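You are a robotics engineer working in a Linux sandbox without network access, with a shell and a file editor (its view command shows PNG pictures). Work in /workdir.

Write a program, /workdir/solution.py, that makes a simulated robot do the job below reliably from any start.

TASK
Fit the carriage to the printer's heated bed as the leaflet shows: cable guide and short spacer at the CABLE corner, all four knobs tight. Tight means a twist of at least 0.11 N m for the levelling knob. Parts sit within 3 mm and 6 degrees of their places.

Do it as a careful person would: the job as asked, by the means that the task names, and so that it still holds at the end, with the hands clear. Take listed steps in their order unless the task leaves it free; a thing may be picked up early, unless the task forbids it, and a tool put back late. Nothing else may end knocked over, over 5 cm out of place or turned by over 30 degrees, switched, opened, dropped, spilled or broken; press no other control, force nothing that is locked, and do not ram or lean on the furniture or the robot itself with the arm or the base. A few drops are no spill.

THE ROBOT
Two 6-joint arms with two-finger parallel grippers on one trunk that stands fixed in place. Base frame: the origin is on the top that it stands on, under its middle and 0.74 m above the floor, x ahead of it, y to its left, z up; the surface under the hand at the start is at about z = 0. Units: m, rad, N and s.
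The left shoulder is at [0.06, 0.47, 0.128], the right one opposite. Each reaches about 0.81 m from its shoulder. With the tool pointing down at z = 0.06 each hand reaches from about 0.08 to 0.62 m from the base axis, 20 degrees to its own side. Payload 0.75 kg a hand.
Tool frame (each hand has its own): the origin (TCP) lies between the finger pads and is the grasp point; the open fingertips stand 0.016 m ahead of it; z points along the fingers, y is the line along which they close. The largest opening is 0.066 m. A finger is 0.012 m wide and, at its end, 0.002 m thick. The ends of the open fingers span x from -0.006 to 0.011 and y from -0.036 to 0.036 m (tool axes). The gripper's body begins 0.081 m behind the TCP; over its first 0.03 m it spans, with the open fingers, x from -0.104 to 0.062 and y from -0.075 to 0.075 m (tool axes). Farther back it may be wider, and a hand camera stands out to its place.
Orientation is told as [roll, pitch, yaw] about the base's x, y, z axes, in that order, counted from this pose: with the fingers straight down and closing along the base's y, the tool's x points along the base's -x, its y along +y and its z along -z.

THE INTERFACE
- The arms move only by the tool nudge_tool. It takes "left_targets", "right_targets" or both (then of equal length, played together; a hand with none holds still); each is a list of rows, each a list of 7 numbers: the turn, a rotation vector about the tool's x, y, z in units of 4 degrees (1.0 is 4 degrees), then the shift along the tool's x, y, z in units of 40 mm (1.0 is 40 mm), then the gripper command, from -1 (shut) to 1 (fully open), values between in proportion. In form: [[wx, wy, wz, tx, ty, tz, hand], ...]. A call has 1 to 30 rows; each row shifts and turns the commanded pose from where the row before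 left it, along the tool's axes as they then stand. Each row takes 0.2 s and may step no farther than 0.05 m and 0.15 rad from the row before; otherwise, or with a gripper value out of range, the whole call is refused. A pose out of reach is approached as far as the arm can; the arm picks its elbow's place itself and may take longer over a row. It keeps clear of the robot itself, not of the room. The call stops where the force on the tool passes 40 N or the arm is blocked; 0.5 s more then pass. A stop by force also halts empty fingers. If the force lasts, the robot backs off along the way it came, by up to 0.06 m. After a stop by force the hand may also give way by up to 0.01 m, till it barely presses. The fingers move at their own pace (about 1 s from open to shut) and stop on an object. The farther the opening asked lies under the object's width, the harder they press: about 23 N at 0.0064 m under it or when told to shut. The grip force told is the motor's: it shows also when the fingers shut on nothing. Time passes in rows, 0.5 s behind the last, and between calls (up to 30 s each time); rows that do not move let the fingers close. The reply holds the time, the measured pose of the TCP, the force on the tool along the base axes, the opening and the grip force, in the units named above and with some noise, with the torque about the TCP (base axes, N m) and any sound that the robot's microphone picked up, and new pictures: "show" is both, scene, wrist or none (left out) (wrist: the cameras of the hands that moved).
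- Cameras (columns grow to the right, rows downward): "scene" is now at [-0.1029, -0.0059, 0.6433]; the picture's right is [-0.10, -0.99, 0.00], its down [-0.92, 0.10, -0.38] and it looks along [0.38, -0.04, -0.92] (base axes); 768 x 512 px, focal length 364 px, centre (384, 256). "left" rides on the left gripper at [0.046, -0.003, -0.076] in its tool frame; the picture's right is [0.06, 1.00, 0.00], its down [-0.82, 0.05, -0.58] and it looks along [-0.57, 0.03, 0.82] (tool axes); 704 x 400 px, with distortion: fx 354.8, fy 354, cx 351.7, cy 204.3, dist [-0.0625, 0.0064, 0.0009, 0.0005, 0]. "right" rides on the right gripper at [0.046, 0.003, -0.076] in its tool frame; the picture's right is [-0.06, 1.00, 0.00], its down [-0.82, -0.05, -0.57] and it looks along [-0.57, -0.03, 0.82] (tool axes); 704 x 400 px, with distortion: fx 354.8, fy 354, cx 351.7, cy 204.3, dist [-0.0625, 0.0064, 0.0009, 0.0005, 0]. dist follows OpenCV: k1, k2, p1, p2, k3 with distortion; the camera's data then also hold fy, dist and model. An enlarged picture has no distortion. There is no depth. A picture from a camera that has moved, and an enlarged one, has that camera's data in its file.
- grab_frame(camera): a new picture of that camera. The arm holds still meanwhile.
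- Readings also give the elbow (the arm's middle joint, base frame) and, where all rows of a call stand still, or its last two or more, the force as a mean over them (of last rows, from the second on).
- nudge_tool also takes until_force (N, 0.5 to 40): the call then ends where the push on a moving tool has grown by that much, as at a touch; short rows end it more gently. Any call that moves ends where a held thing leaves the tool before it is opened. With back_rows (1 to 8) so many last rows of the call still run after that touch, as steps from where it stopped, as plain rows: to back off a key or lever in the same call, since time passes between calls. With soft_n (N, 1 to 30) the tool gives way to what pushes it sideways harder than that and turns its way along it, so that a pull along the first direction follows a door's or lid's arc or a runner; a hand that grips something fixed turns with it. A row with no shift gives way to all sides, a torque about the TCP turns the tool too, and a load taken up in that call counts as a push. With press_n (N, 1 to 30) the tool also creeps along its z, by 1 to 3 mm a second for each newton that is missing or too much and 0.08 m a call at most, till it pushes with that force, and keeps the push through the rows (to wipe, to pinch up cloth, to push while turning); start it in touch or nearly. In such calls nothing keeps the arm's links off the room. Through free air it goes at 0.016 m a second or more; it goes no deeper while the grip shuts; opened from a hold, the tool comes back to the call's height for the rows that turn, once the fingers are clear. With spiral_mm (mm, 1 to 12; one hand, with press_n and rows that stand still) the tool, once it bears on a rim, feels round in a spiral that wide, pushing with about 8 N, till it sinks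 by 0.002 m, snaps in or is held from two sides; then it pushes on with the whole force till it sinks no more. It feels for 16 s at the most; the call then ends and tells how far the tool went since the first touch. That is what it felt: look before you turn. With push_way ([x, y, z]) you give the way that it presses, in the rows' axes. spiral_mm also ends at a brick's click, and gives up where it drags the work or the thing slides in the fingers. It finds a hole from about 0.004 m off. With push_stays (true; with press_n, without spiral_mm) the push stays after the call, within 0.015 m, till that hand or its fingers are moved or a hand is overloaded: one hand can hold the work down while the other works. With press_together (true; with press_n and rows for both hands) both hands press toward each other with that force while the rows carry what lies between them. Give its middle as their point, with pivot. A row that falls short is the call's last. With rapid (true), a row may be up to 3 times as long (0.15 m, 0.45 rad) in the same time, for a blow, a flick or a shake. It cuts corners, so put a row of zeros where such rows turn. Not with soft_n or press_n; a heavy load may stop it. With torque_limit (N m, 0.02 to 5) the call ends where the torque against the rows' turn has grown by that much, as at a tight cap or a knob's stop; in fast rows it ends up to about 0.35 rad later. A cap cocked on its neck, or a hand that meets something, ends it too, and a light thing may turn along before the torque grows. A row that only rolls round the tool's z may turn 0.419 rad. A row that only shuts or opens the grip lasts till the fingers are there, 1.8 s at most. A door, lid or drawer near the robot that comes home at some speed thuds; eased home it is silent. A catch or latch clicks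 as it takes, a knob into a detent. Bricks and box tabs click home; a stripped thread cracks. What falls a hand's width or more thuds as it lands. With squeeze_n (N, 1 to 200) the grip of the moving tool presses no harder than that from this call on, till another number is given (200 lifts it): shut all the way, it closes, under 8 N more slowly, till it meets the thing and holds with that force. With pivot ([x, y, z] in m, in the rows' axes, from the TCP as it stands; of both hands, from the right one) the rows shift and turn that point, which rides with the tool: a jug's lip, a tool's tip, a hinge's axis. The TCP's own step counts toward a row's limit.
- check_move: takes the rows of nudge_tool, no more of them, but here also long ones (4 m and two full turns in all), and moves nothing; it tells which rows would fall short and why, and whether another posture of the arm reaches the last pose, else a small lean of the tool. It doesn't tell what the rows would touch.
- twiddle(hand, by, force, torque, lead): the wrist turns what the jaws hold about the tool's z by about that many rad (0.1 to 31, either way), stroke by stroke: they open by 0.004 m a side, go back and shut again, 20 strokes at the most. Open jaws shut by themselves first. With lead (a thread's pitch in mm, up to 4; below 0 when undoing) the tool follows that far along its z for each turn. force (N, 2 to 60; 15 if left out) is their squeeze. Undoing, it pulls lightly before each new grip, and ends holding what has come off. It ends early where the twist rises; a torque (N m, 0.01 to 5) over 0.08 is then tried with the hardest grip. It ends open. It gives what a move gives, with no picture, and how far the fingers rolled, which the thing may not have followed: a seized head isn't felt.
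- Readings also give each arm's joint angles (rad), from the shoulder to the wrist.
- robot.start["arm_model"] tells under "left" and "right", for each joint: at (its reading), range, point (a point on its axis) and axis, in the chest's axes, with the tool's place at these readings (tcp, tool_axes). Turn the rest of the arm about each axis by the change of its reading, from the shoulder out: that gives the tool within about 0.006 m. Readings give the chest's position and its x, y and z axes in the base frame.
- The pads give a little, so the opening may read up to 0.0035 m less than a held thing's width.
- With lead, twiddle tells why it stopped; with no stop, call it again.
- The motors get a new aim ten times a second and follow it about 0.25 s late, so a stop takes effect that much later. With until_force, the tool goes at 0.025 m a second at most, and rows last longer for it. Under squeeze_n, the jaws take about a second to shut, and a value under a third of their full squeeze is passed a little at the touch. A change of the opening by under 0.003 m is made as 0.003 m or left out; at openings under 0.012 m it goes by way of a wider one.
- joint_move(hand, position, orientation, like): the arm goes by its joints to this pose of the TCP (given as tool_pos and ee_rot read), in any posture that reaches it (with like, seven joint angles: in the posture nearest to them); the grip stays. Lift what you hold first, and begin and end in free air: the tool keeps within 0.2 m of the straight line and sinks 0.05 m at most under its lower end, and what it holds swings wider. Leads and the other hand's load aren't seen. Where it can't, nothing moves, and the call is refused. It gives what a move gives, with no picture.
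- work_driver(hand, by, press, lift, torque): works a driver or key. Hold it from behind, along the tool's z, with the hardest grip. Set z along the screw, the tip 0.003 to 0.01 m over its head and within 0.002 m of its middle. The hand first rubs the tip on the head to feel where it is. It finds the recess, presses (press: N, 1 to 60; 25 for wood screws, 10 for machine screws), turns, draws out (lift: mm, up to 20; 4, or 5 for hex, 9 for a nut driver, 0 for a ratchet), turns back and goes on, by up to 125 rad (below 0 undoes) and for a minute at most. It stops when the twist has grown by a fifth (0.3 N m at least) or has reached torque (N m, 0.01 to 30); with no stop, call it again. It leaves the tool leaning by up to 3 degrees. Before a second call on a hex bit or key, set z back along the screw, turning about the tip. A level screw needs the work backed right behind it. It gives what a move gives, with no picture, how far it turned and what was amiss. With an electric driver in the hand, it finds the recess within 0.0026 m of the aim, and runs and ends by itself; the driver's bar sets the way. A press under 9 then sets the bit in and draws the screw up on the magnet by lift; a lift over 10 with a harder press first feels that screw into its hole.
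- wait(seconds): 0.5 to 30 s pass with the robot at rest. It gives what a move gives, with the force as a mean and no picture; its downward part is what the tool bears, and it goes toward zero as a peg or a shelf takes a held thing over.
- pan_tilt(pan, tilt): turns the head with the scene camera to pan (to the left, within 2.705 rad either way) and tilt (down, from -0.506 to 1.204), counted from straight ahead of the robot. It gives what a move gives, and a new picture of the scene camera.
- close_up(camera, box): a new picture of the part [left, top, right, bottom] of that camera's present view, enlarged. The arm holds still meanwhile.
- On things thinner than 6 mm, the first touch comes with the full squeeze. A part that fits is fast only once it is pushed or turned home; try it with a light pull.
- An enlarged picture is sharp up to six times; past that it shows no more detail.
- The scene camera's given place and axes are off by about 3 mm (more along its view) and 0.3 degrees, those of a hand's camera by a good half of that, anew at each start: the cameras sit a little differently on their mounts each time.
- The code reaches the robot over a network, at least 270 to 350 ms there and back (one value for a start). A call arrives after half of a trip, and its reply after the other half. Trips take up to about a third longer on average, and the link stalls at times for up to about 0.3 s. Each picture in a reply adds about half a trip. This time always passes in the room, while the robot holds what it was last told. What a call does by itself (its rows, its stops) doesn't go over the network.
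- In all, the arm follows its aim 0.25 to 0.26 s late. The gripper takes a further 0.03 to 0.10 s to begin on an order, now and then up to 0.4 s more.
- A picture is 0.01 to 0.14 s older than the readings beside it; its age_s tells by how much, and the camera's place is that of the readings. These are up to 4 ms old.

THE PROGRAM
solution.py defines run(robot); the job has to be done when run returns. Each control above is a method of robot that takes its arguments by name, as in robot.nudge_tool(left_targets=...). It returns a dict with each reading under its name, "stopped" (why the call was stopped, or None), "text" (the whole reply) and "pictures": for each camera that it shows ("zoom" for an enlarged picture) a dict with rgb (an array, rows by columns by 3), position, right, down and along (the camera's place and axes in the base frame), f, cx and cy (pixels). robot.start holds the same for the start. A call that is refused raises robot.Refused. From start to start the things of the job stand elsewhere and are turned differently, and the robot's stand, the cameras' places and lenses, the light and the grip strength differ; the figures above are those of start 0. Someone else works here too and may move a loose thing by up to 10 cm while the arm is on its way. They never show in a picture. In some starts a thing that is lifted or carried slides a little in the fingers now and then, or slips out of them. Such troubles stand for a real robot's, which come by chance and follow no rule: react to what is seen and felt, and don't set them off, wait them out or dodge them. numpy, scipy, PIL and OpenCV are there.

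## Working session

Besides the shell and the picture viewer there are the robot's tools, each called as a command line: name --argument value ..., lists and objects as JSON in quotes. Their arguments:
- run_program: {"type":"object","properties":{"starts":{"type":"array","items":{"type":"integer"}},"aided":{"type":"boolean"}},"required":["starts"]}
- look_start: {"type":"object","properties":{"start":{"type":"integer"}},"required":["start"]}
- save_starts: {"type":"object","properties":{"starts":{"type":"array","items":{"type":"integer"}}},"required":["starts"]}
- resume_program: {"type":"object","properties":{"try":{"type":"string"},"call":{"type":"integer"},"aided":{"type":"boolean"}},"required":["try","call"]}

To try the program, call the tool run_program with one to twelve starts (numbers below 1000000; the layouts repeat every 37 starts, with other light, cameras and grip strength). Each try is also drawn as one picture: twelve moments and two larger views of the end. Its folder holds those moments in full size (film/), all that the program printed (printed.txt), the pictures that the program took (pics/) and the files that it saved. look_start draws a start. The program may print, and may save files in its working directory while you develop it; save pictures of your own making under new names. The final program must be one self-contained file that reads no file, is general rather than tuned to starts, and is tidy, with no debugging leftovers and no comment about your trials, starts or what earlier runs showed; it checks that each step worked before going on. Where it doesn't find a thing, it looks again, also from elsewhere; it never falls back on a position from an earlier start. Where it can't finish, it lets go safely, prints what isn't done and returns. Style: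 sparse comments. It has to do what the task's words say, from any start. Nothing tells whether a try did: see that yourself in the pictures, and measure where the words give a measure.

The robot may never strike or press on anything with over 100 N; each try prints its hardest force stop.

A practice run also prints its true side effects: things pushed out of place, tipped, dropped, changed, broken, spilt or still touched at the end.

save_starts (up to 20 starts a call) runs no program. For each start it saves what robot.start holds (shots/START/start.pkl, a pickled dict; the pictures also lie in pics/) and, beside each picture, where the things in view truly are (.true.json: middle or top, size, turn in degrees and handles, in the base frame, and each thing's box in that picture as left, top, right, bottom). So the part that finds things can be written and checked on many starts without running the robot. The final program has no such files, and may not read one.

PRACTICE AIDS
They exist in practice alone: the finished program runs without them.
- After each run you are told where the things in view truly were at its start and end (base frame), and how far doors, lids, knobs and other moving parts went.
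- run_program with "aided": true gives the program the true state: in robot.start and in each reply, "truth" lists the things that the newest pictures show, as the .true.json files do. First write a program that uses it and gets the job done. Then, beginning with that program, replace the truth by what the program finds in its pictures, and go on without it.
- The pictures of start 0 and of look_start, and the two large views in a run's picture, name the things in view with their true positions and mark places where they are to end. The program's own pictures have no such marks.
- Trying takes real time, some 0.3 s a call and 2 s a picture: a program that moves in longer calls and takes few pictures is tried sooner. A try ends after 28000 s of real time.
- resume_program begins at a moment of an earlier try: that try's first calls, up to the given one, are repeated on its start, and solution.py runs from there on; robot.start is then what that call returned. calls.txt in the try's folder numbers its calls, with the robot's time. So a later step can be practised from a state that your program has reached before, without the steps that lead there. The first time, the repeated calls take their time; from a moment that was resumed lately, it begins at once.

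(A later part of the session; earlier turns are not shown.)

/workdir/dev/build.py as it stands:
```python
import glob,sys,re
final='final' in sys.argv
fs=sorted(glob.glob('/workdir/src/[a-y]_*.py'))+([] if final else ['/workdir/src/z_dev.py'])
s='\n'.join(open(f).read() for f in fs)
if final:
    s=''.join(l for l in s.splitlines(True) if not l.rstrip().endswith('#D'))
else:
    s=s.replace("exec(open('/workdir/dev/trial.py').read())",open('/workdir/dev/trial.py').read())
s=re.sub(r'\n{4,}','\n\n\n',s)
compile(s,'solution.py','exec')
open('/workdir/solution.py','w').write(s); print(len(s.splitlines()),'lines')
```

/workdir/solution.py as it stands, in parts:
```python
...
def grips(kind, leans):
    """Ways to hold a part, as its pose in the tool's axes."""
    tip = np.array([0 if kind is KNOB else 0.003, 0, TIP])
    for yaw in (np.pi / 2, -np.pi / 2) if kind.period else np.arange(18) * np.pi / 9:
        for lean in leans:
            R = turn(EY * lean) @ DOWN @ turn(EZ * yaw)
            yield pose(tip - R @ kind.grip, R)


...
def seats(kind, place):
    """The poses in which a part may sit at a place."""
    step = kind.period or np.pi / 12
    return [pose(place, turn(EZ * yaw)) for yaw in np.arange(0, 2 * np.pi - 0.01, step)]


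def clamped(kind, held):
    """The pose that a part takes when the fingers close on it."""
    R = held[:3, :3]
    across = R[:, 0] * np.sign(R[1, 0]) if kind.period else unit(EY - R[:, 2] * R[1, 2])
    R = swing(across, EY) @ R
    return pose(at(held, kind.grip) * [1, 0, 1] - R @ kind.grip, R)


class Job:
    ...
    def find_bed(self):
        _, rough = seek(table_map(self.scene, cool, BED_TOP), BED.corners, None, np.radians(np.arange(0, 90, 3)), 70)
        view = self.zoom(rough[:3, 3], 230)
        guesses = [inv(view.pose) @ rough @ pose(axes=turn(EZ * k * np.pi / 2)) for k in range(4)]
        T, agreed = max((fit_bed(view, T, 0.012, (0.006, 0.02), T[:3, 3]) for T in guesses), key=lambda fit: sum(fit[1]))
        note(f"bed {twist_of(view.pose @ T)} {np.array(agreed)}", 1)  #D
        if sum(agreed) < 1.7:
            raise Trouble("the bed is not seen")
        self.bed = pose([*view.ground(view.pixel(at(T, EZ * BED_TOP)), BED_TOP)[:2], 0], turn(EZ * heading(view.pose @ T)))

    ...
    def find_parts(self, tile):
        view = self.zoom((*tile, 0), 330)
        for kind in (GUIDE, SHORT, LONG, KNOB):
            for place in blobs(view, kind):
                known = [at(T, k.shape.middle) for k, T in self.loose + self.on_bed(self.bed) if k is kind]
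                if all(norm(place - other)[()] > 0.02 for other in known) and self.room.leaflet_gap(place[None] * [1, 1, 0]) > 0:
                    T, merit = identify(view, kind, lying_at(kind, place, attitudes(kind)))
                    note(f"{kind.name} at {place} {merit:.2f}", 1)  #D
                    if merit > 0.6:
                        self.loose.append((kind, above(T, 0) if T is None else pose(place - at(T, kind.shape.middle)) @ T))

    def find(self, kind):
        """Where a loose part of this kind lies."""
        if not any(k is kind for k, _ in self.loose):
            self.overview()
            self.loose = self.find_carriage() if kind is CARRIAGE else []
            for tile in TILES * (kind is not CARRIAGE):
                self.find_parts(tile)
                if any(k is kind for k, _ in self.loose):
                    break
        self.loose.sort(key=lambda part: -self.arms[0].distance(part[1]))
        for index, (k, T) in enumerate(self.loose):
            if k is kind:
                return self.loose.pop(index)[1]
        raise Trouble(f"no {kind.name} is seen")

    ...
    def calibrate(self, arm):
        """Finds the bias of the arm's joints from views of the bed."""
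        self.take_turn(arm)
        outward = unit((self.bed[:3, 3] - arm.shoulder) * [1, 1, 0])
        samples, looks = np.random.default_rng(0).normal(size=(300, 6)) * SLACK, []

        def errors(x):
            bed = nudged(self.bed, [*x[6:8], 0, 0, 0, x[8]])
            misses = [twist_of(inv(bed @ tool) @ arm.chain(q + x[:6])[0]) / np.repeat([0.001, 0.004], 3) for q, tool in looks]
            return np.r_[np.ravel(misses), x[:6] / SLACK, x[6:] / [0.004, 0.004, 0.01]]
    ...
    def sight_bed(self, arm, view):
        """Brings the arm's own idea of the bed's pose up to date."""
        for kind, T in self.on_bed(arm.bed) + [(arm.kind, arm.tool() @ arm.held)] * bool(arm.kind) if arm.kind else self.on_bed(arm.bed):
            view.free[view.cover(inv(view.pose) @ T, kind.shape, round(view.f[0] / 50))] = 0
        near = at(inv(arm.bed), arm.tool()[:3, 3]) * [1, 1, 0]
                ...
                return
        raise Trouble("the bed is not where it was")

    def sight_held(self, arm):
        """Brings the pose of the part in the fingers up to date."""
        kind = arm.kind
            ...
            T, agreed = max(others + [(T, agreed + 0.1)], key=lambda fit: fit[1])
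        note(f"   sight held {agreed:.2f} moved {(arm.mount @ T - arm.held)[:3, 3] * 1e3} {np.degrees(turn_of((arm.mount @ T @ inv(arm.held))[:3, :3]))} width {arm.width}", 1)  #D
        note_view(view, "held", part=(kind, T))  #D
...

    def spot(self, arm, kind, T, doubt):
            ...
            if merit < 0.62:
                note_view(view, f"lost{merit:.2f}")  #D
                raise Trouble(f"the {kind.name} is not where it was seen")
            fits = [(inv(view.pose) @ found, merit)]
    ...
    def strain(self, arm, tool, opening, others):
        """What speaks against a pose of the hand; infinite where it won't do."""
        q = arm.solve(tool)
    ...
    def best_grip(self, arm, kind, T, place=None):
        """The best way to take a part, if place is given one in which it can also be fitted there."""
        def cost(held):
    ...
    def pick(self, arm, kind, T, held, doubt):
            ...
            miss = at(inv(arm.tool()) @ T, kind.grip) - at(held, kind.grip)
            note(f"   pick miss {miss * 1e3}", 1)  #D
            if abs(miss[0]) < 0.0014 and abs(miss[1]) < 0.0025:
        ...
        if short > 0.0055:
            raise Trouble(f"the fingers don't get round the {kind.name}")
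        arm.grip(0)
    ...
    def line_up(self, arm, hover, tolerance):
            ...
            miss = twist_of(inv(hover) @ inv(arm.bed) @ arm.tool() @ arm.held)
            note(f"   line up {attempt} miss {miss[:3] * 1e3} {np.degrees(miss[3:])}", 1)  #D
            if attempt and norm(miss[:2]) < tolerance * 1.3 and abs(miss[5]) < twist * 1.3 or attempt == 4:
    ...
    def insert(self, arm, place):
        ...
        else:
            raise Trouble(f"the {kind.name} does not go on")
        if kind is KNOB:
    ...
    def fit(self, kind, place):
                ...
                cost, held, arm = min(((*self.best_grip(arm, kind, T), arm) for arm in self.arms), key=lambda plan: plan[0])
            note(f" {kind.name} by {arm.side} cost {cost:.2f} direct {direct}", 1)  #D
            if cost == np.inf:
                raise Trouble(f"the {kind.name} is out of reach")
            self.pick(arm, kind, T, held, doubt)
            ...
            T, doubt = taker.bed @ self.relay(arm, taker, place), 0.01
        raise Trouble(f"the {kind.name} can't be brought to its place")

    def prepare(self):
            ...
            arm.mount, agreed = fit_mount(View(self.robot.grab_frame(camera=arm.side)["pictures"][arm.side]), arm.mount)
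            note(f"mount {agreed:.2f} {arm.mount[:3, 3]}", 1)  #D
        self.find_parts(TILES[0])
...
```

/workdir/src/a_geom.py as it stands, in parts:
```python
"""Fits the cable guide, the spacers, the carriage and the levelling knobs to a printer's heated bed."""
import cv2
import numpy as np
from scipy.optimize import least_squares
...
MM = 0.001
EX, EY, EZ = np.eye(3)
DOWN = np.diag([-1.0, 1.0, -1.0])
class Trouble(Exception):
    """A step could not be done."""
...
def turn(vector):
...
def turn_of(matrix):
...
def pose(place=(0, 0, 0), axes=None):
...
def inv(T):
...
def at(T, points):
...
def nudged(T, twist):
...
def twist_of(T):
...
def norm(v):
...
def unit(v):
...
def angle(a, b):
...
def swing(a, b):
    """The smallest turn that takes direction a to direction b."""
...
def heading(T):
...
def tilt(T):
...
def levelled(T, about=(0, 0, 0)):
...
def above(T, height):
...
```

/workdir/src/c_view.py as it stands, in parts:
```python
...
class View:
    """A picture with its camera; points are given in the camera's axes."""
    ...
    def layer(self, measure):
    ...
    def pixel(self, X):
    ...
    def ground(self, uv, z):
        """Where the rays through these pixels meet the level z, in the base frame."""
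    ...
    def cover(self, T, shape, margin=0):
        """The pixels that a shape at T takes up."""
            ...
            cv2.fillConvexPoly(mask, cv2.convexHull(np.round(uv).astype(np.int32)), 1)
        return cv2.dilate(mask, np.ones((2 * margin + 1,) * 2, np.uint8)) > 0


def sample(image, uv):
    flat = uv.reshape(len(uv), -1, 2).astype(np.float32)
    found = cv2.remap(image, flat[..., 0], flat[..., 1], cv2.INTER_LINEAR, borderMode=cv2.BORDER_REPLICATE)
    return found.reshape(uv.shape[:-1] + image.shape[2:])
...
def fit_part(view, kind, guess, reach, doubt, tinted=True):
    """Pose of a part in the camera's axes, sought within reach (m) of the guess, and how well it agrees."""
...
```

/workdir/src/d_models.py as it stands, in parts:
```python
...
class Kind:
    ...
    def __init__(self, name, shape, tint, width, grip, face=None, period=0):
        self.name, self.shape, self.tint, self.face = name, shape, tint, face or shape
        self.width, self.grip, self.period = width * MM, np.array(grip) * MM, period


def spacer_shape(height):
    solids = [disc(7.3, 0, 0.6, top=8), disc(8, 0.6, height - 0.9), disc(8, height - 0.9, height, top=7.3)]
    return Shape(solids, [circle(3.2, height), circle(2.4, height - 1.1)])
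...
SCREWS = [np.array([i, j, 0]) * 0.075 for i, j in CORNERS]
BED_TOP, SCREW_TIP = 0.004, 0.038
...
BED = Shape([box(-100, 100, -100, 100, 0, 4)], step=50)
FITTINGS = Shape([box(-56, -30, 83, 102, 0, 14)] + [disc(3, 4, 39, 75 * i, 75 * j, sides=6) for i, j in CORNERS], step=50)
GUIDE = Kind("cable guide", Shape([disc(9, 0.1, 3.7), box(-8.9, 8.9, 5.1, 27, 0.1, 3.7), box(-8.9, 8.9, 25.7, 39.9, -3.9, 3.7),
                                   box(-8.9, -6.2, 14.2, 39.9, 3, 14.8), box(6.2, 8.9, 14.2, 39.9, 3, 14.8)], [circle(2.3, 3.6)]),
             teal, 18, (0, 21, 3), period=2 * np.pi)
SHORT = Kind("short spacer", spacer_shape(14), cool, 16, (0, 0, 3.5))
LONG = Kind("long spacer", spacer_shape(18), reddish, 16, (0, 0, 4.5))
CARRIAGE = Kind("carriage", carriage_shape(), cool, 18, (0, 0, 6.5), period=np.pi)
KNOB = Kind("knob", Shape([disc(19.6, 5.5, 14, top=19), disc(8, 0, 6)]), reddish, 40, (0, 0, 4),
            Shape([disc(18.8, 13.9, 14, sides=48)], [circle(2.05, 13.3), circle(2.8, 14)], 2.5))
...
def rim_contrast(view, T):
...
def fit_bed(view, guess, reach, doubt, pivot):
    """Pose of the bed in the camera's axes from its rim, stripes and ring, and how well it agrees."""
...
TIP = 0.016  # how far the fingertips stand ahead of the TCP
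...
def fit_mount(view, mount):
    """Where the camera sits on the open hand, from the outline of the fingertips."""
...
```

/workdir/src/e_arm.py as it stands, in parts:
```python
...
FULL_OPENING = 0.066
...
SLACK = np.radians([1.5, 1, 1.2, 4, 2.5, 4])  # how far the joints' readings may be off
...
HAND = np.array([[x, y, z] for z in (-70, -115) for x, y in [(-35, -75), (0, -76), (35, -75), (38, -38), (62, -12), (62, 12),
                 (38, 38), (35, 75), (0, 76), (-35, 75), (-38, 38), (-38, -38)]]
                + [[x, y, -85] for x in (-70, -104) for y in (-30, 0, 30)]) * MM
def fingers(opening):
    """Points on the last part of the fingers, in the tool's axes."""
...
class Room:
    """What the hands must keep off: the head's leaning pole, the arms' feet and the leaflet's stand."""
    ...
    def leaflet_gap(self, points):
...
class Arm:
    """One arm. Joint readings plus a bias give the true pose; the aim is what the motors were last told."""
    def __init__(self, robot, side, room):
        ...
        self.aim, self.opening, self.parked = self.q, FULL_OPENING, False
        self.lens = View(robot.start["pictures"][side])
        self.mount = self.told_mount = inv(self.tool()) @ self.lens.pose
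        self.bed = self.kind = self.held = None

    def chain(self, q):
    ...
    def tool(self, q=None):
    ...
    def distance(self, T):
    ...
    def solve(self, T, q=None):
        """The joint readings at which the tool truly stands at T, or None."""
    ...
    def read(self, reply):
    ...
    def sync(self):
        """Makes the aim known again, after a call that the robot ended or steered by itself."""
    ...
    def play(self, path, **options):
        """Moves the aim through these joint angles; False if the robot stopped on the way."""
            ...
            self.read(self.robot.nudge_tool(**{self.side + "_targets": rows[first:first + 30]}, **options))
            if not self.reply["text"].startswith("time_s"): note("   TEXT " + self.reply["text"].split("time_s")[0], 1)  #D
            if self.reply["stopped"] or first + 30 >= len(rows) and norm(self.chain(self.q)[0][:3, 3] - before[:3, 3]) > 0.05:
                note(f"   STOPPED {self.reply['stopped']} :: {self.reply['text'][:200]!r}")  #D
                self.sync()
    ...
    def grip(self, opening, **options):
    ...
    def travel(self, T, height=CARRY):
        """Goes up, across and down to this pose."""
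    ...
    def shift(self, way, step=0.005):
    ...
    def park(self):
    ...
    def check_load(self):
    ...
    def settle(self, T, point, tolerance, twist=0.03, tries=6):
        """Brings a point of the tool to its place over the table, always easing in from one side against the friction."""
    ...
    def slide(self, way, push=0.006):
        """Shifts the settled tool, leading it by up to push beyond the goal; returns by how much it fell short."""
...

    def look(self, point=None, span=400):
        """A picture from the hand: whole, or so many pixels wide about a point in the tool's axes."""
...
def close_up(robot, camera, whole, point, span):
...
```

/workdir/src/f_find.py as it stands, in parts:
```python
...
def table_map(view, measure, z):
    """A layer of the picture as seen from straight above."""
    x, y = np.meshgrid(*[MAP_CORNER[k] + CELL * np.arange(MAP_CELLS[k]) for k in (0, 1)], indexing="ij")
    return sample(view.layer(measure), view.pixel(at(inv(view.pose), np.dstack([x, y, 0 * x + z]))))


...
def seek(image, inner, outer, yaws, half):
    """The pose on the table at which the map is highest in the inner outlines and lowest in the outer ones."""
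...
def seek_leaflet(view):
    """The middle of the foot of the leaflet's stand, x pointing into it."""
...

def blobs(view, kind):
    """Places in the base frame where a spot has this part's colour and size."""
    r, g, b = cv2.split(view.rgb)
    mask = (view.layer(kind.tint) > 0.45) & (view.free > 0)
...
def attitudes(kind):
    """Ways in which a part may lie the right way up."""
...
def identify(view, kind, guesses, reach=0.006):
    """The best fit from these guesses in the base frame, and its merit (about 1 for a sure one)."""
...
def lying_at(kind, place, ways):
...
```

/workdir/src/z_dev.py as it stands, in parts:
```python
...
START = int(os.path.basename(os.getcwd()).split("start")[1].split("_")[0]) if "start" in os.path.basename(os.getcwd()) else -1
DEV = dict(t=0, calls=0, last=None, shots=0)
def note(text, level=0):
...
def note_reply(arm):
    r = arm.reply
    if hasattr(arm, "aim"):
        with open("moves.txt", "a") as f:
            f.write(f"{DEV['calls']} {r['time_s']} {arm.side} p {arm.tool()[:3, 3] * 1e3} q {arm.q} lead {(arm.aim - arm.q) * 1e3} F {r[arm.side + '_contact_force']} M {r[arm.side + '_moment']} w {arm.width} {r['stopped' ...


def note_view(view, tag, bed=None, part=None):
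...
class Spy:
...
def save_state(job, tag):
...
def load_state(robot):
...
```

```bash
cd /workdir && cp -r src /tmp/src_old && python3 - <<'E'
import re
p='src/a_geom.py'; s=open(p).read()
s=s.replace('import cv2\nimport numpy as np','from itertools import groupby\n\nimport cv2\nimport numpy as np')
open(p,'w').write(s)

p='src/f_find.py'; s=open(p).read()
s=s.replace('''    return sample(view.layer(measure), view.pixel(at(inv(view.pose), np.dstack([x, y, 0 * x + z]))))
''','''    uv = view.pixel(at(inv(view.pose), np.dstack([x, y, 0 * x + z])))
    return sample(view.layer(measure), uv) * sample(view.free, uv)
''')
s=s.replace('''def blobs(view, kind):
    """Places in the base frame where a spot has this part's colour and size."""
''','''def seek_carriage(view):
    _, T = seek(table_map(view, cool, 0.012), CARRIAGE.shape.corners, None, np.radians(np.arange(0, 180, 4)), 60)
    return above(T, 0.008)


def blobs(view, kind):
    """Places in the base frame where a spot has this part's colour and size."""
''')
s+='''

def sightings(view, kind):
    """Guesses at the pose of each thing in the picture that may be such a part."""
    if kind is CARRIAGE:
        rough = seek_carriage(view)
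        return [[rough, rough @ pose(axes=turn(EZ * np.pi / 2))]]
    return [lying_at(kind, place, attitudes(kind)) for place in blobs(view, kind)]
'''
open(p,'w').write(s)

p='src/d_models.py'; s=open(p).read()
s=s.replace('''        self.width, self.grip, self.period = width * MM, np.array(grip) * MM, period
''','''        self.width, self.grip, self.period = width * MM, np.array(grip) * MM, period

    def middle(self, T):
        return at(T, self.shape.middle)
''')
open(p,'w').write(s)

p='src/e_arm.py'; s=open(p).read()
s=s.replace("        self.bed = self.kind = self.held = None\n","        self.calibrated, self.kind, self.held, self.source = False, None, None, None\n")
s=s.replace('''            if not self.reply["text"].startswith("time_s"): note("   TEXT " + self.reply["text"].split("time_s")[0], 1)  #D
            if self.reply["stopped"] or first + 30 >= len(rows) and norm(self.chain(self.q)[0][:3, 3] - before[:3, 3]) > 0.05:
''','''            if self.reply["stopped"] or first + 30 >= len(rows) and abs(self.aim - self.q)[:5].max() > 0.09:
''')
s=s.replace('''{self.reply['text'][:200]!r}")  #D''','''lead {(self.aim - self.q) * 1e3}")  #D''')
s=s.replace('''    def look(self, point=None, span=400):''','''    def stroke(self, q):
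        """The widest clockwise roll of the wrist that keeps clear of things, as its first and last angle."""
        rolls = np.linspace(2.8, -2.8, 57) * np.sign(self.axes[5, 2])
        runs = [list(run) for free, run in groupby(rolls, lambda roll: self.gap(np.r_[q[:5], roll]) > 0.008) if free]
        widest = max(runs, key=len, default=[0])
        return widest[0], widest[-1]

    def look(self, point=None, span=400):''')
open(p,'w').write(s)
E
cat > src/g_job.py <<'E'

# ---------------------------------------------------------------- the job

STEPS = ([(GUIDE, SCREWS[0] + EZ * BED_TOP), (SHORT, SCREWS[0] + EZ * 0.008)]
         + [(LONG, screw + EZ * BED_TOP) for screw in SCREWS[1:]] + [(CARRIAGE, EZ * 0.022)]
         + [(KNOB, SCREWS[k] + EZ * 0.031) for k in (0, 2, 3, 1)])
KNOB_SEAT = 0.025
TILES = [(0.22, 0.28), (0.04, 0.27), (0.25, 0.0), (0.25, -0.27), (0.4, 0.35), (0.2, 0.5), (0.03, -0.1)]
LOOKOUTS = [(0.22, 0.25, 0), (0.22, 0.2, 1.6), (0.25, 0.05, 0), (0.3, 0.42, -1.2), (0.2, 0.2, 2.8)]  # x, y and yaw inward
RELAYS = [(0, 0), (0.04, 0), (-0.04, 0), (0, 0.04), (0, -0.04), (0.073, 0), (-0.073, 0), (0.01, 0.078), (0, -0.078)]
EASY_REACH = 0.56


def grips(kind, leans):
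    """Ways to hold a part, as its pose in the tool's axes."""
    tip = np.array([0 if kind is KNOB else 0.003, 0, TIP])
    for yaw in (np.pi / 2, -np.pi / 2) if kind.period else np.arange(18) * np.pi / 9:
        for lean in leans:
            R = turn(EY * lean) @ DOWN @ turn(EZ * yaw)
            yield pose(tip - R @ kind.grip, R)


def lean_of(held):
    return angle(held[:3, 2], -EZ)


def seats(kind, place):
    """The poses in which a part may sit at a place."""
    step = kind.period or np.pi / 12
    return [pose(place, turn(EZ * yaw)) for yaw in np.arange(0, 2 * np.pi - 0.01, step)]


def clamped(kind, held):
    """The pose that a part takes when the fingers close on it."""
    R = held[:3, :3]
    across = R[:, 0] * np.sign(R[1, 0]) if kind.period else unit(EY - R[:, 2] * R[1, 2])
    R = swing(across, EY) @ R
    return pose(at(held, kind.grip) * [1, 0, 1] - R @ kind.grip, R)


def cheapest(options):
    return min(options, key=lambda option: option[0])


class Job:
    def __init__(self, robot):
        self.robot, self.room = robot, Room()
        self.arms = [Arm(robot, side, self.room) for side in ("left", "right")]
        self.scene = self.bed = None
        self.fitted = []  # kind and pose in the bed's axes
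        self.loose = []  # kind and pose in the base frame
        self.ghosts = []  # the same for things that a closer look did not bear out
        self.slack = False  # whether the last knob is still to be tightened

    def on_bed(self, bed):
        return [(kind, bed @ T) for kind, T in self.fitted]

    def take_turn(self, arm):
        for other in self.arms:
            if other is not arm:
                other.park()

    # ---- finding things

    def overview(self):
        for arm in self.arms:
            arm.park()
        self.scene = View(self.robot.pan_tilt(pan=0.0, tilt=1.15)["pictures"]["scene"])

    def zoom(self, place, span):
        point = at(inv(self.scene.pose), [*place[:2], 0])
        return View(close_up(self.robot, "scene", self.scene, point, span)["pictures"]["zoom"])

    def find_bed(self):
        _, rough = seek(table_map(self.scene, cool, BED_TOP), BED.corners, None, np.radians(np.arange(0, 90, 3)), 70)
        view = self.zoom(rough[:3, 3], 230)
        guesses = [rough @ pose(axes=turn(EZ * k * np.pi / 2)) for k in range(4)]
        if self.fitted:
            guesses = [max(guesses, key=lambda T: T[:3, 0] @ self.bed[:3, 0])]
            view.hide(self.on_bed(guesses[0]))
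        fits = [fit_bed(view, T, 0.012, (0.006, 0.02), T[:3, 3]) for T in inv(view.pose) @ guesses]
        T, agreed = max(fits, key=lambda fit: sum(fit[1]))
        note(f"bed {twist_of(view.pose @ T)} {np.array(agreed)}", 1)  #D
        if agreed[0] < 0.6 if self.fitted else sum(agreed) < 1.7:
            raise Trouble("the bed is not seen")
        self.bed = pose([*view.ground(view.pixel(at(T, EZ * BED_TOP)), BED_TOP)[:2], 0], turn(EZ * heading(view.pose @ T)))

    def views(self, kind):
        """Ever more pictures of the table, first from the head and then from the hands."""
        self.overview()
        for place in [seek_carriage(self.scene)[:2, 3]] if kind is CARRIAGE else TILES:
            yield self.zoom(place, 230 if kind is CARRIAGE else 330)
        for arm in self.arms:
            self.take_turn(arm)
            for x, y, yaw in LOOKOUTS:
                arm.travel(pose((x, y * arm.outward, 0.18), turn(-EZ * yaw * arm.outward) @ DOWN), 0.12)
                yield arm.look()

    def find_parts(self, view, kinds):
        for kind in kinds:
            found = []
            for guesses in sightings(view, kind):
                place = kind.middle(guesses[0])
                known = [kind.middle(T) for k, T in self.loose + self.ghosts + self.on_bed(self.bed) if k is kind]
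                if all(norm((place - other)[:2]) > 0.02 for other in known) and self.room.leaflet_gap(place[None] * [1, 1, 0]) > 0:
                    T, merit = identify(view, kind, guesses, 0.008 if kind is CARRIAGE else 0.006)
                    note(f"{kind.name} at {place} {merit:.2f}", 1)  #D
                    if merit > 0.6 and min(arm.distance(T) for arm in self.arms) < 0.66:
                        found.append((merit, T if kind is CARRIAGE else pose(place - kind.middle(T)) @ T))
            self.loose += [(kind, T) for _, T in sorted(found, key=lambda find: -find[0])]

    def find(self, kind):
        """Where a loose part of this kind lies."""
        views = self.views(kind)
        if all(k is not kind for k, _ in self.loose):
            self.loose = []
        while all(k is not kind for k, _ in self.loose):
            view = next(views, None)
            if view is None:
                self.ghosts = []
                raise Trouble(f"no {kind.name} is seen")
            self.find_parts(view, [CARRIAGE] if kind is CARRIAGE else [GUIDE, SHORT, LONG, KNOB])
        return self.loose.pop([k for k, _ in self.loose].index(kind))[1]

    # ---- looking closely

    def calibrate(self, arm):
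        """Finds the bias of the arm's joints from views of the bed."""
        self.take_turn(arm)
        outward = unit((self.bed[:3, 3] - arm.shoulder) * [1, 1, 0])
        samples, looks = np.random.default_rng(0).normal(size=(300, 6)) * SLACK, []

        def errors(x):
            bed = nudged(self.bed, [*x[6:8], 0, 0, 0, x[8]])
            misses = [twist_of(inv(bed @ tool) @ arm.chain(q + x[:6])[0]) / np.repeat([0.001, 0.004], 3) for q, tool in looks]
            return np.r_[np.ravel(misses), x[:6] / SLACK, x[6:] / [0.004, 0.004, 0.01]]

        for spin, height in [(0, 0.14), (1.4, 0.11), (-1.4, 0.11), (0.6, 0.16), (-0.6, 0.16), (0, 0.1)]:
            facing = turn(EZ * spin) @ outward
            place = self.bed[:3, 3] - 0.055 * facing + EZ * height
            place -= outward * max(0, arm.distance(pose(place)) - 0.52)
            arm.travel(pose(place, turn(EZ * np.arctan2(facing[1], facing[0])) @ DOWN), 0.11)
            view = arm.look()
            guesses = [inv(arm.tool(arm.q + off * (0.3 if looks else 1)) @ arm.mount) @ self.bed for off in samples]
            guesses.sort(key=lambda T: -rim_contrast(view, T))
            T, agreed = max((fit_bed(view, T, 0.015, (0.01, 0.06), at(inv(arm.mount), -0.03 * EZ)) for T in guesses[:4]),
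                            key=lambda fit: sum(fit[1]))
            note_view(view, "cal", bed=T)  #D
            if min(agreed[:2]) > 0.7:
                looks.append((arm.q, inv(arm.mount @ T)))
                found = least_squares(errors, np.r_[arm.bias, 0, 0, 0])
                note(f"cal {arm.side} {np.array(agreed)} bias {np.degrees(found.x[:6])} bed {found.x[6:] * 1e3} cost {found.cost:.1f}", 1)  #D
                if found.cost > 80:
                    break
                arm.bias = found.x[:6]
            if len(looks) == 3:
                arm.calibrated = True
                return
        arm.bias = np.zeros(6)
        raise Trouble(f"the {arm.side} hand does not see the bed where the head saw it")

    def sight_bed(self, arm):
        """Brings the pose of the bed up to date."""
        view = arm.look()
        view.hide(self.on_bed(self.bed) + ([(arm.kind, arm.tool() @ arm.held)] if arm.kind else []))
        near = at(inv(self.bed), arm.tool()[:3, 3]) * [1, 1, 0]
        level = levelled(self.bed, near)
        guess = inv(view.pose) @ above(level, -level[2, 3])
        for reach, doubt in [(0.003, 0.002), (0.012, 0.008)]:
            T, agreed = fit_bed(view, guess, reach, (doubt, 0.008), at(guess, near))
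            note(f"   sight bed {np.array(agreed)} moved {(at(inv(self.bed) @ view.pose @ T, near) - near) * 1e3} {np.degrees(turn_of((inv(self.bed) @ view.pose @ T)[:3, :3]))}", 1)  #D
            note_view(view, "bed", bed=T)  #D
            if agreed[0] > 0.7 or min(agreed[:2]) > 0.55:
                self.bed = view.pose @ T
                return
        raise Trouble("the bed is not where it was")

    def sight_held(self, arm):
        """Brings the pose of the part in the fingers up to date."""
        arm.check_load()
        kind = arm.kind
        view = arm.look(at(arm.held, kind.face.middle), 140 + 9000 * kind.shape.radius)
        T, agreed = fit_part(view, kind, inv(arm.mount) @ arm.held, 0.0015, (0.002, 0.015), tinted=False)
        if agreed < 0.6:
            others = [fit_part(view, kind, inv(arm.mount) @ pose((x, 0, z)) @ arm.held, 0.004, (0.005, 0.15), tinted)
                      for x in (-0.003, 0.003) for z in (0, 0.004) for tinted in (True, False)]
            T, agreed = max(others + [(T, agreed + 0.1)], key=lambda fit: fit[1])
        note(f"   sight held {agreed:.2f} moved {(arm.mount @ T - arm.held)[:3, 3] * 1e3} {np.degrees(turn_of((arm.mount @ T @ inv(arm.held))[:3, :3]))} width {arm.width}", 1)  #D
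        note_view(view, "held", part=(kind, T))  #D
        if agreed < 0.4:
            raise Trouble(f"the {kind.name} has shifted in the fingers")
        arm.held = arm.mount @ T

    def spot(self, arm, kind, T, doubt):
        """The pose of a part that lies within doubt of T, as the hand sees it."""
        middle = kind.middle(T)
        view = arm.look(at(inv(arm.tool()), middle), 200 + 6000 * (kind.shape.radius + doubt))
        found, merit = fit_part(view, kind, inv(view.pose) @ T, 0.003, (0.004, 0.1), tinted=False)
        found = view.pose @ found
        if doubt > 0.005 or merit < 0.6:
            places = [middle] + [place for place in blobs(view, kind) if norm(place - middle) < 0.03 and kind is not CARRIAGE]
            ways = [T[:3, :3]] + attitudes(kind) * (kind is KNOB)
            guesses = [guess for place in places for guess in lying_at(kind, place, ways)]
            found, merit = identify(view, kind, guesses, 0.012 if kind is CARRIAGE else 0.006)
            if merit < 0.62:
                note_view(view, f"lost{merit:.2f}")  #D
                self.ghosts.append((kind, T))
                raise Trouble(f"the {kind.name} is not where it was seen")
        note(f"   spot {kind.name} {merit:.2f} {found[:3, 3] * 1e3} tilt {np.degrees(tilt(found)):.1f} moved {(kind.middle(found) - middle) * 1e3}", 1)  #D
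        if tilt(found) < (0.2 if kind in (SHORT, LONG) else 0.05) and kind is not GUIDE:
            level = inv(view.pose) @ levelled(found, kind.face.middle)
            found = view.pose @ fit_part(view, kind, level, 0.001, (0.004, 0.3 if kind.period else 0.003), tinted=False)[0]
            found = levelled(found, kind.face.middle)
        note_view(view, "spot", part=(kind, inv(view.pose) @ found))  #D
        return found

    def sight_fitted(self, arm):
        """How far the last part stands off its seat, and whether it is seen there at all."""
        self.sight_bed(arm)
        kind, seat = self.fitted[-1]
        view = arm.look(kind.middle(inv(arm.tool()) @ self.bed @ seat), 200 + 6000 * kind.shape.radius)
        T, agreed = fit_part(view, kind, inv(view.pose) @ self.bed @ seat, 0.003, (0.004, 0.03), tinted=False)
        off = twist_of(inv(self.bed @ seat) @ view.pose @ T)
        note(f"placed {kind.name} {agreed:.2f} off {off[:3] * 1e3} {np.degrees(off[3:])}", 1)  #D
        note_view(view, "placed", part=(kind, T))  #D
        return off, agreed > 0.45

    # ---- choosing how to hold things

    def strain(self, arm, tool, opening, others):
        """What speaks against a pose of the hand; infinite where it won't do."""
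        q = arm.solve(tool)
        gap = -1 if q is None else min(arm.gap(q), at(tool, HAND)[:, 2].min() - 0.015)
        if gap < 0.006:
            return np.inf
        points = at(tool, fingers(opening))
        things = [(kind.shape, T) for kind, T in others + self.on_bed(self.bed)] + [(FITTINGS, self.bed)]
        room = min(shape.distance(at(inv(T), points)).min() for shape, T in things)
        return (max(0, 0.03 - gap) * 100 + max(0, 0.008 - room) * 300 + max(0, 0.011 - points[:, 2].min()) * 100
                + max(0, abs(q[5]) - 2.5) * 3 + abs(q[5]) * 0.05 + max(0, 0.85 - q[2]) * 8)

    def best_seat(self, arm, kind, held, place):
        def cost(seat):
            diagonal = abs(unit(place * [1, 1, 0]) @ (seat @ inv(held))[:3, 0])
            return self.strain(arm, self.bed @ seat @ inv(held), kind.width + 0.008, []) + 1 - diagonal

        return cheapest((cost(seat), seat) for seat in seats(kind, place))

    def best_grip(self, arm, kind, T, place=None):
        """The best way to take a part, if place is given one in which it can also be fitted there."""
        def cost(held):
            strain = self.strain(arm, T @ inv(held), kind.width + 0.018, self.loose) + 6 * lean_of(held)
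            return strain + self.best_seat(arm, kind, held, place)[0] if kind.period and place is not None else strain

        leans = (0,) if kind is KNOB and place is not None else (0, 0.3, -0.3, 0.55, -0.55)
        return cheapest((cost(held), held, arm) for held in grips(kind, leans))

    # ---- moving things

    def embrace(self, arm, kind, T, held, doubt):
        """Brings the open fingers round a part; returns its pose."""
        self.take_turn(arm)
        near = at(held, kind.shape.hull)
        clear = near[abs(near[:, 0]) < 0.023, 2].min() - TIP - 0.006
        if doubt > 0.005:
            arm.travel(T @ inv(held) @ pose((0.012, 0, clear - 0.03)))
            arm.grip(FULL_OPENING)
            T = self.spot(arm, kind, T, doubt)
        arm.travel(T @ inv(held) @ pose((0, 0, clear - 0.012)), 0.06)
        arm.grip(kind.width + 0.018)
        for _ in range(4):
            arm.settle(T @ inv(held) @ pose((0, 0, clear)), EZ * TIP, 0.0012)
            T = self.spot(arm, kind, T, 0.003)
            miss = at(inv(arm.tool()) @ T, kind.grip) - at(held, kind.grip)
            note(f"   pick miss {miss * 1e3}", 1)  #D
            if abs(miss[0]) < 0.0014 and abs(miss[1]) < 0.0025:
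                break
        if arm.slide(arm.tool()[:3, 2] * miss[2], 0.004) > 0.0055:
            raise Trouble(f"the fingers don't get round the {kind.name}")
        return T

    def pick(self, arm, kind, T, held, doubt):
        T = self.embrace(arm, kind, T, held, doubt)
        arm.grip(0)
        arm.kind, arm.held, arm.source = kind, clamped(kind, inv(arm.tool()) @ T), T
        note(f"   gripped {arm.width} held {at(arm.held, kind.grip) * 1e3} tilt {np.degrees(tilt(arm.held @ pose(axes=DOWN))):.1f}", 1)  #D
        arm.check_load()
        arm.shift(EZ * 0.03)
        self.sight_held(arm)

    def let_go(self, arm, play):
        arm.grip(arm.kind.width + play)
        arm.kind = arm.held = None
        arm.shift(EZ * (0.074 - arm.tool()[2, 3]), 0.004)
        arm.grip(FULL_OPENING)

    def set_down(self, arm, T):
        """Sets the held part down at T; returns where it stands."""
        arm.travel(above(T, 0.03) @ inv(arm.held))
        arm.check_load()
        arm.settle(above(T, 0.008) @ inv(arm.held), arm.held[:3, 3], 0.002)
        arm.slide(-EZ * ((arm.tool() @ arm.held)[2, 3] - T[2, 3] + 0.002), 0.002)
        T = arm.tool() @ arm.held
        self.let_go(arm, 0.016)
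        return T

    def rest(self, arm, taker, place):
        """A free spot on the bed for the held part, from which the taker can bring it to its place."""
        kind, options = arm.kind, [(np.inf, None)]
        things = [(FITTINGS, np.eye(4))] + [(k.shape, T) for k, T in self.fitted + [(k, inv(self.bed) @ T) for k, T in self.loose]]
        for x, y in RELAYS * (kind is not CARRIAGE):
            cost, seat = self.best_seat(arm, kind, arm.held, np.array([x, y, BED_TOP - kind.shape.hull[:, 2].min()]))
            if cost < np.inf and all(shape.distance(at(inv(T) @ seat, kind.shape.hull)).min() > 0.003 for shape, T in things):
                options.append((cost + self.best_grip(taker, kind, self.bed @ seat, place)[0], seat))
        note(f"  rest {cheapest(options)[0]:.2f}", 1)  #D
        return cheapest(options)[1]

    def relay(self, arm, taker, place):
        seat = self.rest(arm, taker, place)
        if seat is None:
            raise Trouble(f"there is no room to hand over the {arm.kind.name}")
        arm.travel(above(self.bed @ seat, 0.05) @ inv(arm.held))
        self.sight_held(arm)
        self.sight_bed(arm)
        return self.set_down(arm, self.bed @ seat)

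    def line_up(self, arm, hover, tolerance):
        """Brings the held part to a pose in the bed's axes; returns what is left of the way."""
        twist = 0.02 / (1 + 30 * arm.kind.shape.radius) if arm.kind.period else 0.1
        for attempt in range(5):
            self.sight_held(arm)
            self.sight_bed(arm)
            miss = twist_of(inv(hover) @ inv(self.bed) @ arm.tool() @ arm.held)
            note(f"   line up {attempt} miss {miss[:3] * 1e3} {np.degrees(miss[3:])}", 1)  #D
            if attempt and norm(miss[:2]) < tolerance * 1.3 and abs(miss[5]) < twist * 1.3 or attempt == 4:
                return miss
            arm.settle(self.bed @ hover @ inv(arm.held), arm.held[:3, 3], tolerance, twist)

    def insert(self, arm, place):
        """Lowers the held part onto its screw, or the carriage onto all four, and lets go of it."""
        kind = arm.kind
        cost, seat = self.best_seat(arm, kind, arm.held, place)
        if cost == np.inf:
            raise Trouble(f"the {kind.name} can't be fitted as it is held")
        hover = above(seat, SCREW_TIP + 0.005 - place[2])
        arm.travel(above(self.bed @ hover, 0.012) @ inv(arm.held))
        for _ in range(5):
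            miss = self.line_up(arm, hover, 0.0007)
            short = arm.slide(-self.bed[:3, 2] * (miss[2] + (0.012 if kind is KNOB else 0.013)))
            note(f"  entry short {short * 1e3:.1f} at {twist_of(inv(seat) @ inv(self.bed) @ arm.tool() @ arm.held) * 1e3}", 1)  #D
            if short < 0.0035:
                break
            arm.shift(EZ * 0.015)
        else:
            raise Trouble(f"the {kind.name} does not go on")
        if kind is not KNOB:
            short = arm.slide(-self.bed[:3, 2] * ((inv(self.bed) @ arm.tool() @ arm.held)[2, 3] - place[2]), 0.008)
            note(f"  seated {kind.name} short {short * 1e3:.1f} in tool {(at(inv(arm.tool()) @ self.bed, place) - arm.held[:3, 3]) * 1e3}", 1)  #D
        self.let_go(arm, 0.008)
        self.fitted.append((kind, seat))
        self.slack = kind is KNOB
        off, seen = self.sight_fitted(arm)
        if not seen or norm(off[:2]) > 0.004 or off[2] > 0.004:
            self.fitted.pop()
            self.slack = False
            raise Trouble(f"the {kind.name} does not sit in its place")

    def fit(self, kind, place):
        T, doubt = self.find(kind), 0.02
        goal = pose(at(self.bed, place))
        taker = min(self.arms, key=lambda arm: arm.distance(goal))
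        for _ in range(3):
            cost, held, arm = cheapest(self.best_grip(arm, kind, T, place) for arm in self.arms
                                       if arm is taker or arm.distance(goal) < EASY_REACH)
            direct = cost < 5
            if not direct:
                cost, held, arm = cheapest(self.best_grip(arm, kind, T) for arm in self.arms)
            note(f" {kind.name} by {arm.side} cost {cost:.2f} direct {direct}", 1)  #D
            if cost == np.inf:
                self.ghosts.append((kind, T))
                raise Trouble(f"the {kind.name} is out of reach")
            self.pick(arm, kind, T, held, doubt)
            if direct:
                return self.insert(arm, place)
            T, doubt = self.relay(arm, taker, place), 0.01
        raise Trouble(f"the {kind.name} can't be brought to its place")

    def tighten(self):
        return tighten_trial(self)  #D

    # ---- the whole

    def prepare(self):
        for arm in self.arms:
            arm.sync()
        self.overview()
        for arm in self.arms:
            arm.mount, agreed = fit_mount(View(self.robot.grab_frame(camera=arm.side)["pictures"][arm.side]), arm.mount)
            note(f"mount {agreed:.2f} {arm.mount[:3, 3]}", 1)  #D

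    def survey(self):
        """Empties the hands and looks afresh at where things are."""
        for arm in self.arms:
            if not arm.kind and not arm.opening:
                arm.grip(min(arm.width + 0.012, FULL_OPENING))
        self.overview()
        self.room.leaflet = seek_leaflet(self.scene)
        self.find_bed()
        self.loose = []
        self.find_parts(self.zoom(TILES[0], 330), [GUIDE, SHORT, LONG, KNOB])
        for arm in self.arms:
            if arm.kind:
                kind, seat = arm.kind, self.rest(arm, arm, None)
                self.loose.insert(0, (kind, self.set_down(arm, arm.source if seat is None else self.bed @ seat)))

    def advance(self):
        """Takes the next step."""
        for arm in self.arms[::-1]:
            if not arm.calibrated:
                return self.calibrate(arm)
        if self.slack:
            return self.tighten()
        self.fit(*STEPS[len(self.fitted)])

    def work(self):
        mishaps, unsure = 0, self.bed is None
        while mishaps < 6 and (self.slack or len(self.fitted) < len(STEPS)):
            try:
                if unsure:
                    self.survey()
                self.advance()
                mishaps, unsure = 0, False
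                save_state(self, f"{len(self.fitted)} {self.slack}")  #D
            except (Trouble, self.robot.Refused) as trouble:
                note(f"TROUBLE {trouble}")  #D
                mishaps, unsure = mishaps + 1, True
E
python3 - <<'E'
p='/workdir/src/c_view.py'; s=open(p).read()
s=s.replace('''        return cv2.dilate(mask, np.ones((2 * margin + 1,) * 2, np.uint8)) > 0
''','''        return cv2.dilate(mask, np.ones((2 * margin + 1,) * 2, np.uint8)) > 0

    def hide(self, parts):
        for kind, T in parts:
            self.free[self.cover(inv(self.pose) @ T, kind.shape, 7)] = 0
''')
open(p,'w').write(s)
p='/workdir/src/z_dev.py'; s=open(p).read()
s=s.replace('''    r = arm.reply
    if hasattr''','''    r = arm.reply
    odd = [l for l in r['text'].splitlines() if not l.startswith(('time_s', 'left_', 'right_', 'chest', 'head pan'))]
    if odd and hasattr(arm, "aim"):
        note("   TEXT " + " | ".join(odd)[:400], 1)
    if hasattr''')
open(p,'w').write(s)
E
cat > dev/trial.py <<'E'
def tighten_trial(job):
    kind, seat = job.fitted[-1]
    T = job.bed @ seat
    arm = min(job.arms, key=lambda arm: arm.distance(T))
    variant = (START + len(job.fitted)) % 4
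    held = next(grips(KNOB, [0]))
    q = arm.solve(T @ inv(held))
    first, last = arm.stroke(q)
    cw = np.sign(last - first)
    T = T @ pose(axes=turn(EZ * (heading(arm.tool(np.r_[q[:5], first]) @ held) - heading(T))))
    note(f"tighten {arm.side} variant {variant} stroke {first:.1f} {last:.1f}", 1)
    T = job.embrace(arm, KNOB, T, held, 0.008)
    real_sync, arm.sync = arm.sync, lambda: setattr(arm, 'aim', arm.q.copy())

    def show(tag):
        r = arm.reply
        tau = np.dot(r[arm.side + '_moment'], arm.chain(arm.q)[0][:3, 2])
        note(f"    {tag} tips {at(inv(job.bed) @ arm.tool(), EZ * TIP) * 1e3 - seat[:3, 3] * [1e3, 1e3, 0]} q6 {arm.q[5] * cw:.3f} lead {(arm.aim - arm.q)[5] * cw * 1e3:.0f} tau {tau:.3f} F {r[arm.side + '_contact_force']} w {arm.width} g {r[arm.side + '_grip_force']}", 1)
        return (arm.aim - arm.q)[5] * cw

    def see(tag):
        job.sight_bed(arm)
        T2 = job.spot(arm, KNOB, T, 0.003)
        b = (inv(job.bed) @ T2)[:3, 3]
        truth = [t for t in (DEV['last'].get('truth') or []) if 'knob' in str(t) and norm(np.array(t['centre'][:2]) - T2[:2, 3]) < 0.02] if isinstance(DEV['last'].get('truth'), list) else DEV['last'].get('truth')
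        note(f"    {tag} knob z {b[2] * 1e3:.2f} in tool {(at(inv(arm.tool()) @ T2, KNOB.grip) - at(held, KNOB.grip)) * 1e3} bed yaw {np.degrees(heading(job.bed)):.2f} truth {str(truth)[:260]}", 1)
        return T2, b[2]

    def roll(to, step=None, **kw):
        n = int(abs(to - arm.aim[5]) / step) + 1 if step else 1
        return arm.play([np.r_[arm.aim[:5], a] for a in np.linspace(arm.aim[5], to, n + 1)[1:]], **kw)

    def creep(step, limit, count):
        for k in range(count):
            if (last - arm.aim[5]) * cw < step:
                arm.grip(0.05); roll(first); arm.grip(0)
            roll(arm.aim[5] + cw * step)
            if show('creep') > limit:
                return True

    squeeze = [200, 5, 10, 200][variant]
    done, extra = False, 0
    for k in range(26):
        T, z = see(f'stroke {k}')
        job.fitted[-1] = kind, above(seat, z - seat[2, 3])
        miss = at(inv(arm.tool()) @ T, KNOB.grip) - at(held, KNOB.grip)
        if miss[2] > 0.003 or miss[2] < -0.001:
            arm.slide(arm.tool()[:3, 2] * (miss[2] - 0.001), 0.002)
        arm.grip(0, squeeze_n=squeeze)
        if squeeze < 20:
            arm.play([arm.aim] * 4)
        show('shut')
        if variant == 0:
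            if not roll(last, torque_limit=0.1):
                show('stop'); roll(arm.aim[5] - cw * 0.8); show('backed')
                done = creep(0.06, 0.04, 40)
        elif variant == 1:
            roll(last)
            extra += z < 0.0258
            done = extra > 3
        elif variant == 2:
            done = not roll(last, 0.15 if z < 0.027 else None, torque_limit=0.15)
        elif z > 0.0268:
            roll(last)
        else:
            done = creep(0.25, 0.03, int(abs(last - first) / 0.25) - 1)
        show('end')
        arm.grip(0.05, squeeze_n=200)
        if done:
            break
        roll(first)
    see('done')
    arm.grip(0); creep(0.02, 0.03, 12); arm.grip(0.05)
    see('probed')
    arm.shift(EZ * 0.03, 0.004)
    del arm.sync
    arm.sync()
    job.slack = False


def run(robot):
    robot = Spy(robot)
    t0 = time.time()
    try:
        if robot.start['time_s'] > 0:
            job = load_state(robot)
        else:
            job = Job(robot)
            job.prepare()
        job.work()
        for arm in job.arms:
            arm.park()
        note(f"fitted {len(job.fitted)} slack {job.slack}")
    except Exception:
        note(traceback.format_exc(), 1); note(' | '.join(traceback.format_exc().splitlines()[-4:])[-200:])
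    note(f"real {time.time() - t0:.0f}")
E
python3 dev/build.py && python3 -m pyflakes solution.py 2>/dev/null | head; cat dev/t3.py | head -30
```

```text
1492 lines
from bedfit0 import *
from scipy.optimize import least_squares
out=pickle.load(open('/tmp/fits.pkl','rb'))
for s,(st,Rb,tb,res) in out.items():
  for sd in('left','right'):
    K=Kin(st,sd); D=[]
    for n,(side,r,R,t,obs,rr,H,cam) in enumerate(res):
        k=np.cumsum([0]+[len(o[0]) for o in obs])
        if side!=sd or (abs(rr[k[1]:k[2]])<0.7).mean()<0.85 or (abs(rr[:k[1]])<0.7).mean()<0.6 or k[1]<60: continue
        p=np.array(r[side+'_tool_pos']); Rt=rpy(r[side+'_ee_rot']); q=K.ik(p,Rt,np.array(r[side+'_joint angles'])[IX])
        D.append((q,Rt.T@cam.R,Rt.T@(cam.o-p),R,t,n%12))
    def f(x,full=False):
        e=[]
        for q,Rc,oc,R,t,n in D:
            p,Rt=K.fk(q+x[:6]); Rw=Rt@Rc@rv(x[6:9]); ow=p+Rt@(oc+x[9:12])
            Rbb=rv([0,0,x[12]])@Rb; Rm=Rbb@R.T; om=tb-Rm@t
            e.append(np.r_[(om+Rm@Rc.T@(-oc)-(ow+Rw@Rc.T@(-oc)))*1e3,np.degrees(lg(Rm@Rw.T))])
        e=np.array(e)
        if full: return e
        return np.r_[(e/[1,1,1,.2,.2,.2]).ravel(),x[:6]/0.1,x[6:9]/0.003,x[9:12]/0.002,x[12]/0.005]
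    x=least_squares(f,np.zeros(13)).x; e=f(x,True)
    print(s,sd,len(D),'dq',np.degrees(x[:6]).round(1),'cam',np.degrees(x[6:9]).round(2),(x[9:12]*1e3).round(1),np.degrees(x[12]).round(1),'rms',np.sqrt((e**2).mean(0)).round(2))
    if s==0:
        for d,ee in zip(D,e): print('    ',d[-1],ee.round(2),d[0].round(2))
```

```bash
cd /workdir && python3 - <<'E'
p='src/g_job.py'; s=open(p).read()
s=s.replace('''                raise Trouble(f"the {kind.name} is not where it was seen")
''','''                raise Trouble(f"the {kind.name} is not where it was seen")
        if not kind.period:
            found = pose(found[:3, 3], swing(T[:3, 2], found[:3, 2]) @ T[:3, :3])
''')
open(p,'w').write(s)
p='dev/trial.py'; s=open(p).read()
s=s.replace('''def tighten_trial(job):
''','''def tighten_trial(job):
    try:
        tighten_exp(job)
    finally:
        for arm in job.arms:
            if 'sync' in arm.__dict__:
                del arm.sync
                arm.grip(0.05, squeeze_n=200)
                arm.shift(EZ * 0.03, 0.004)
                arm.sync()


def tighten_exp(job):
''')
s=s.replace('''    arm.shift(EZ * 0.03, 0.004)
    del arm.sync
    arm.sync()
    job.slack = False''','''    job.slack = False''')
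i=s.index("        truth = [t for"); j=s.index("\n",i)
s=s[:i]+'''        truth = DEV['last'].get('truth') or []
        truth = [{k: v for k, v in t.items() if k not in ('name', 'size', 'box', 'foot_top_z')} for t in (truth['things'] if isinstance(truth, dict) else truth) if 'knob' in t['name'] and norm(np.array(t['centre'][:2]) - T2[:2, 3]) < 0.02]'''+s[j:]
open(p,'w').write(s)
E
python3 dev/build.py
```

```text
1504 lines
```

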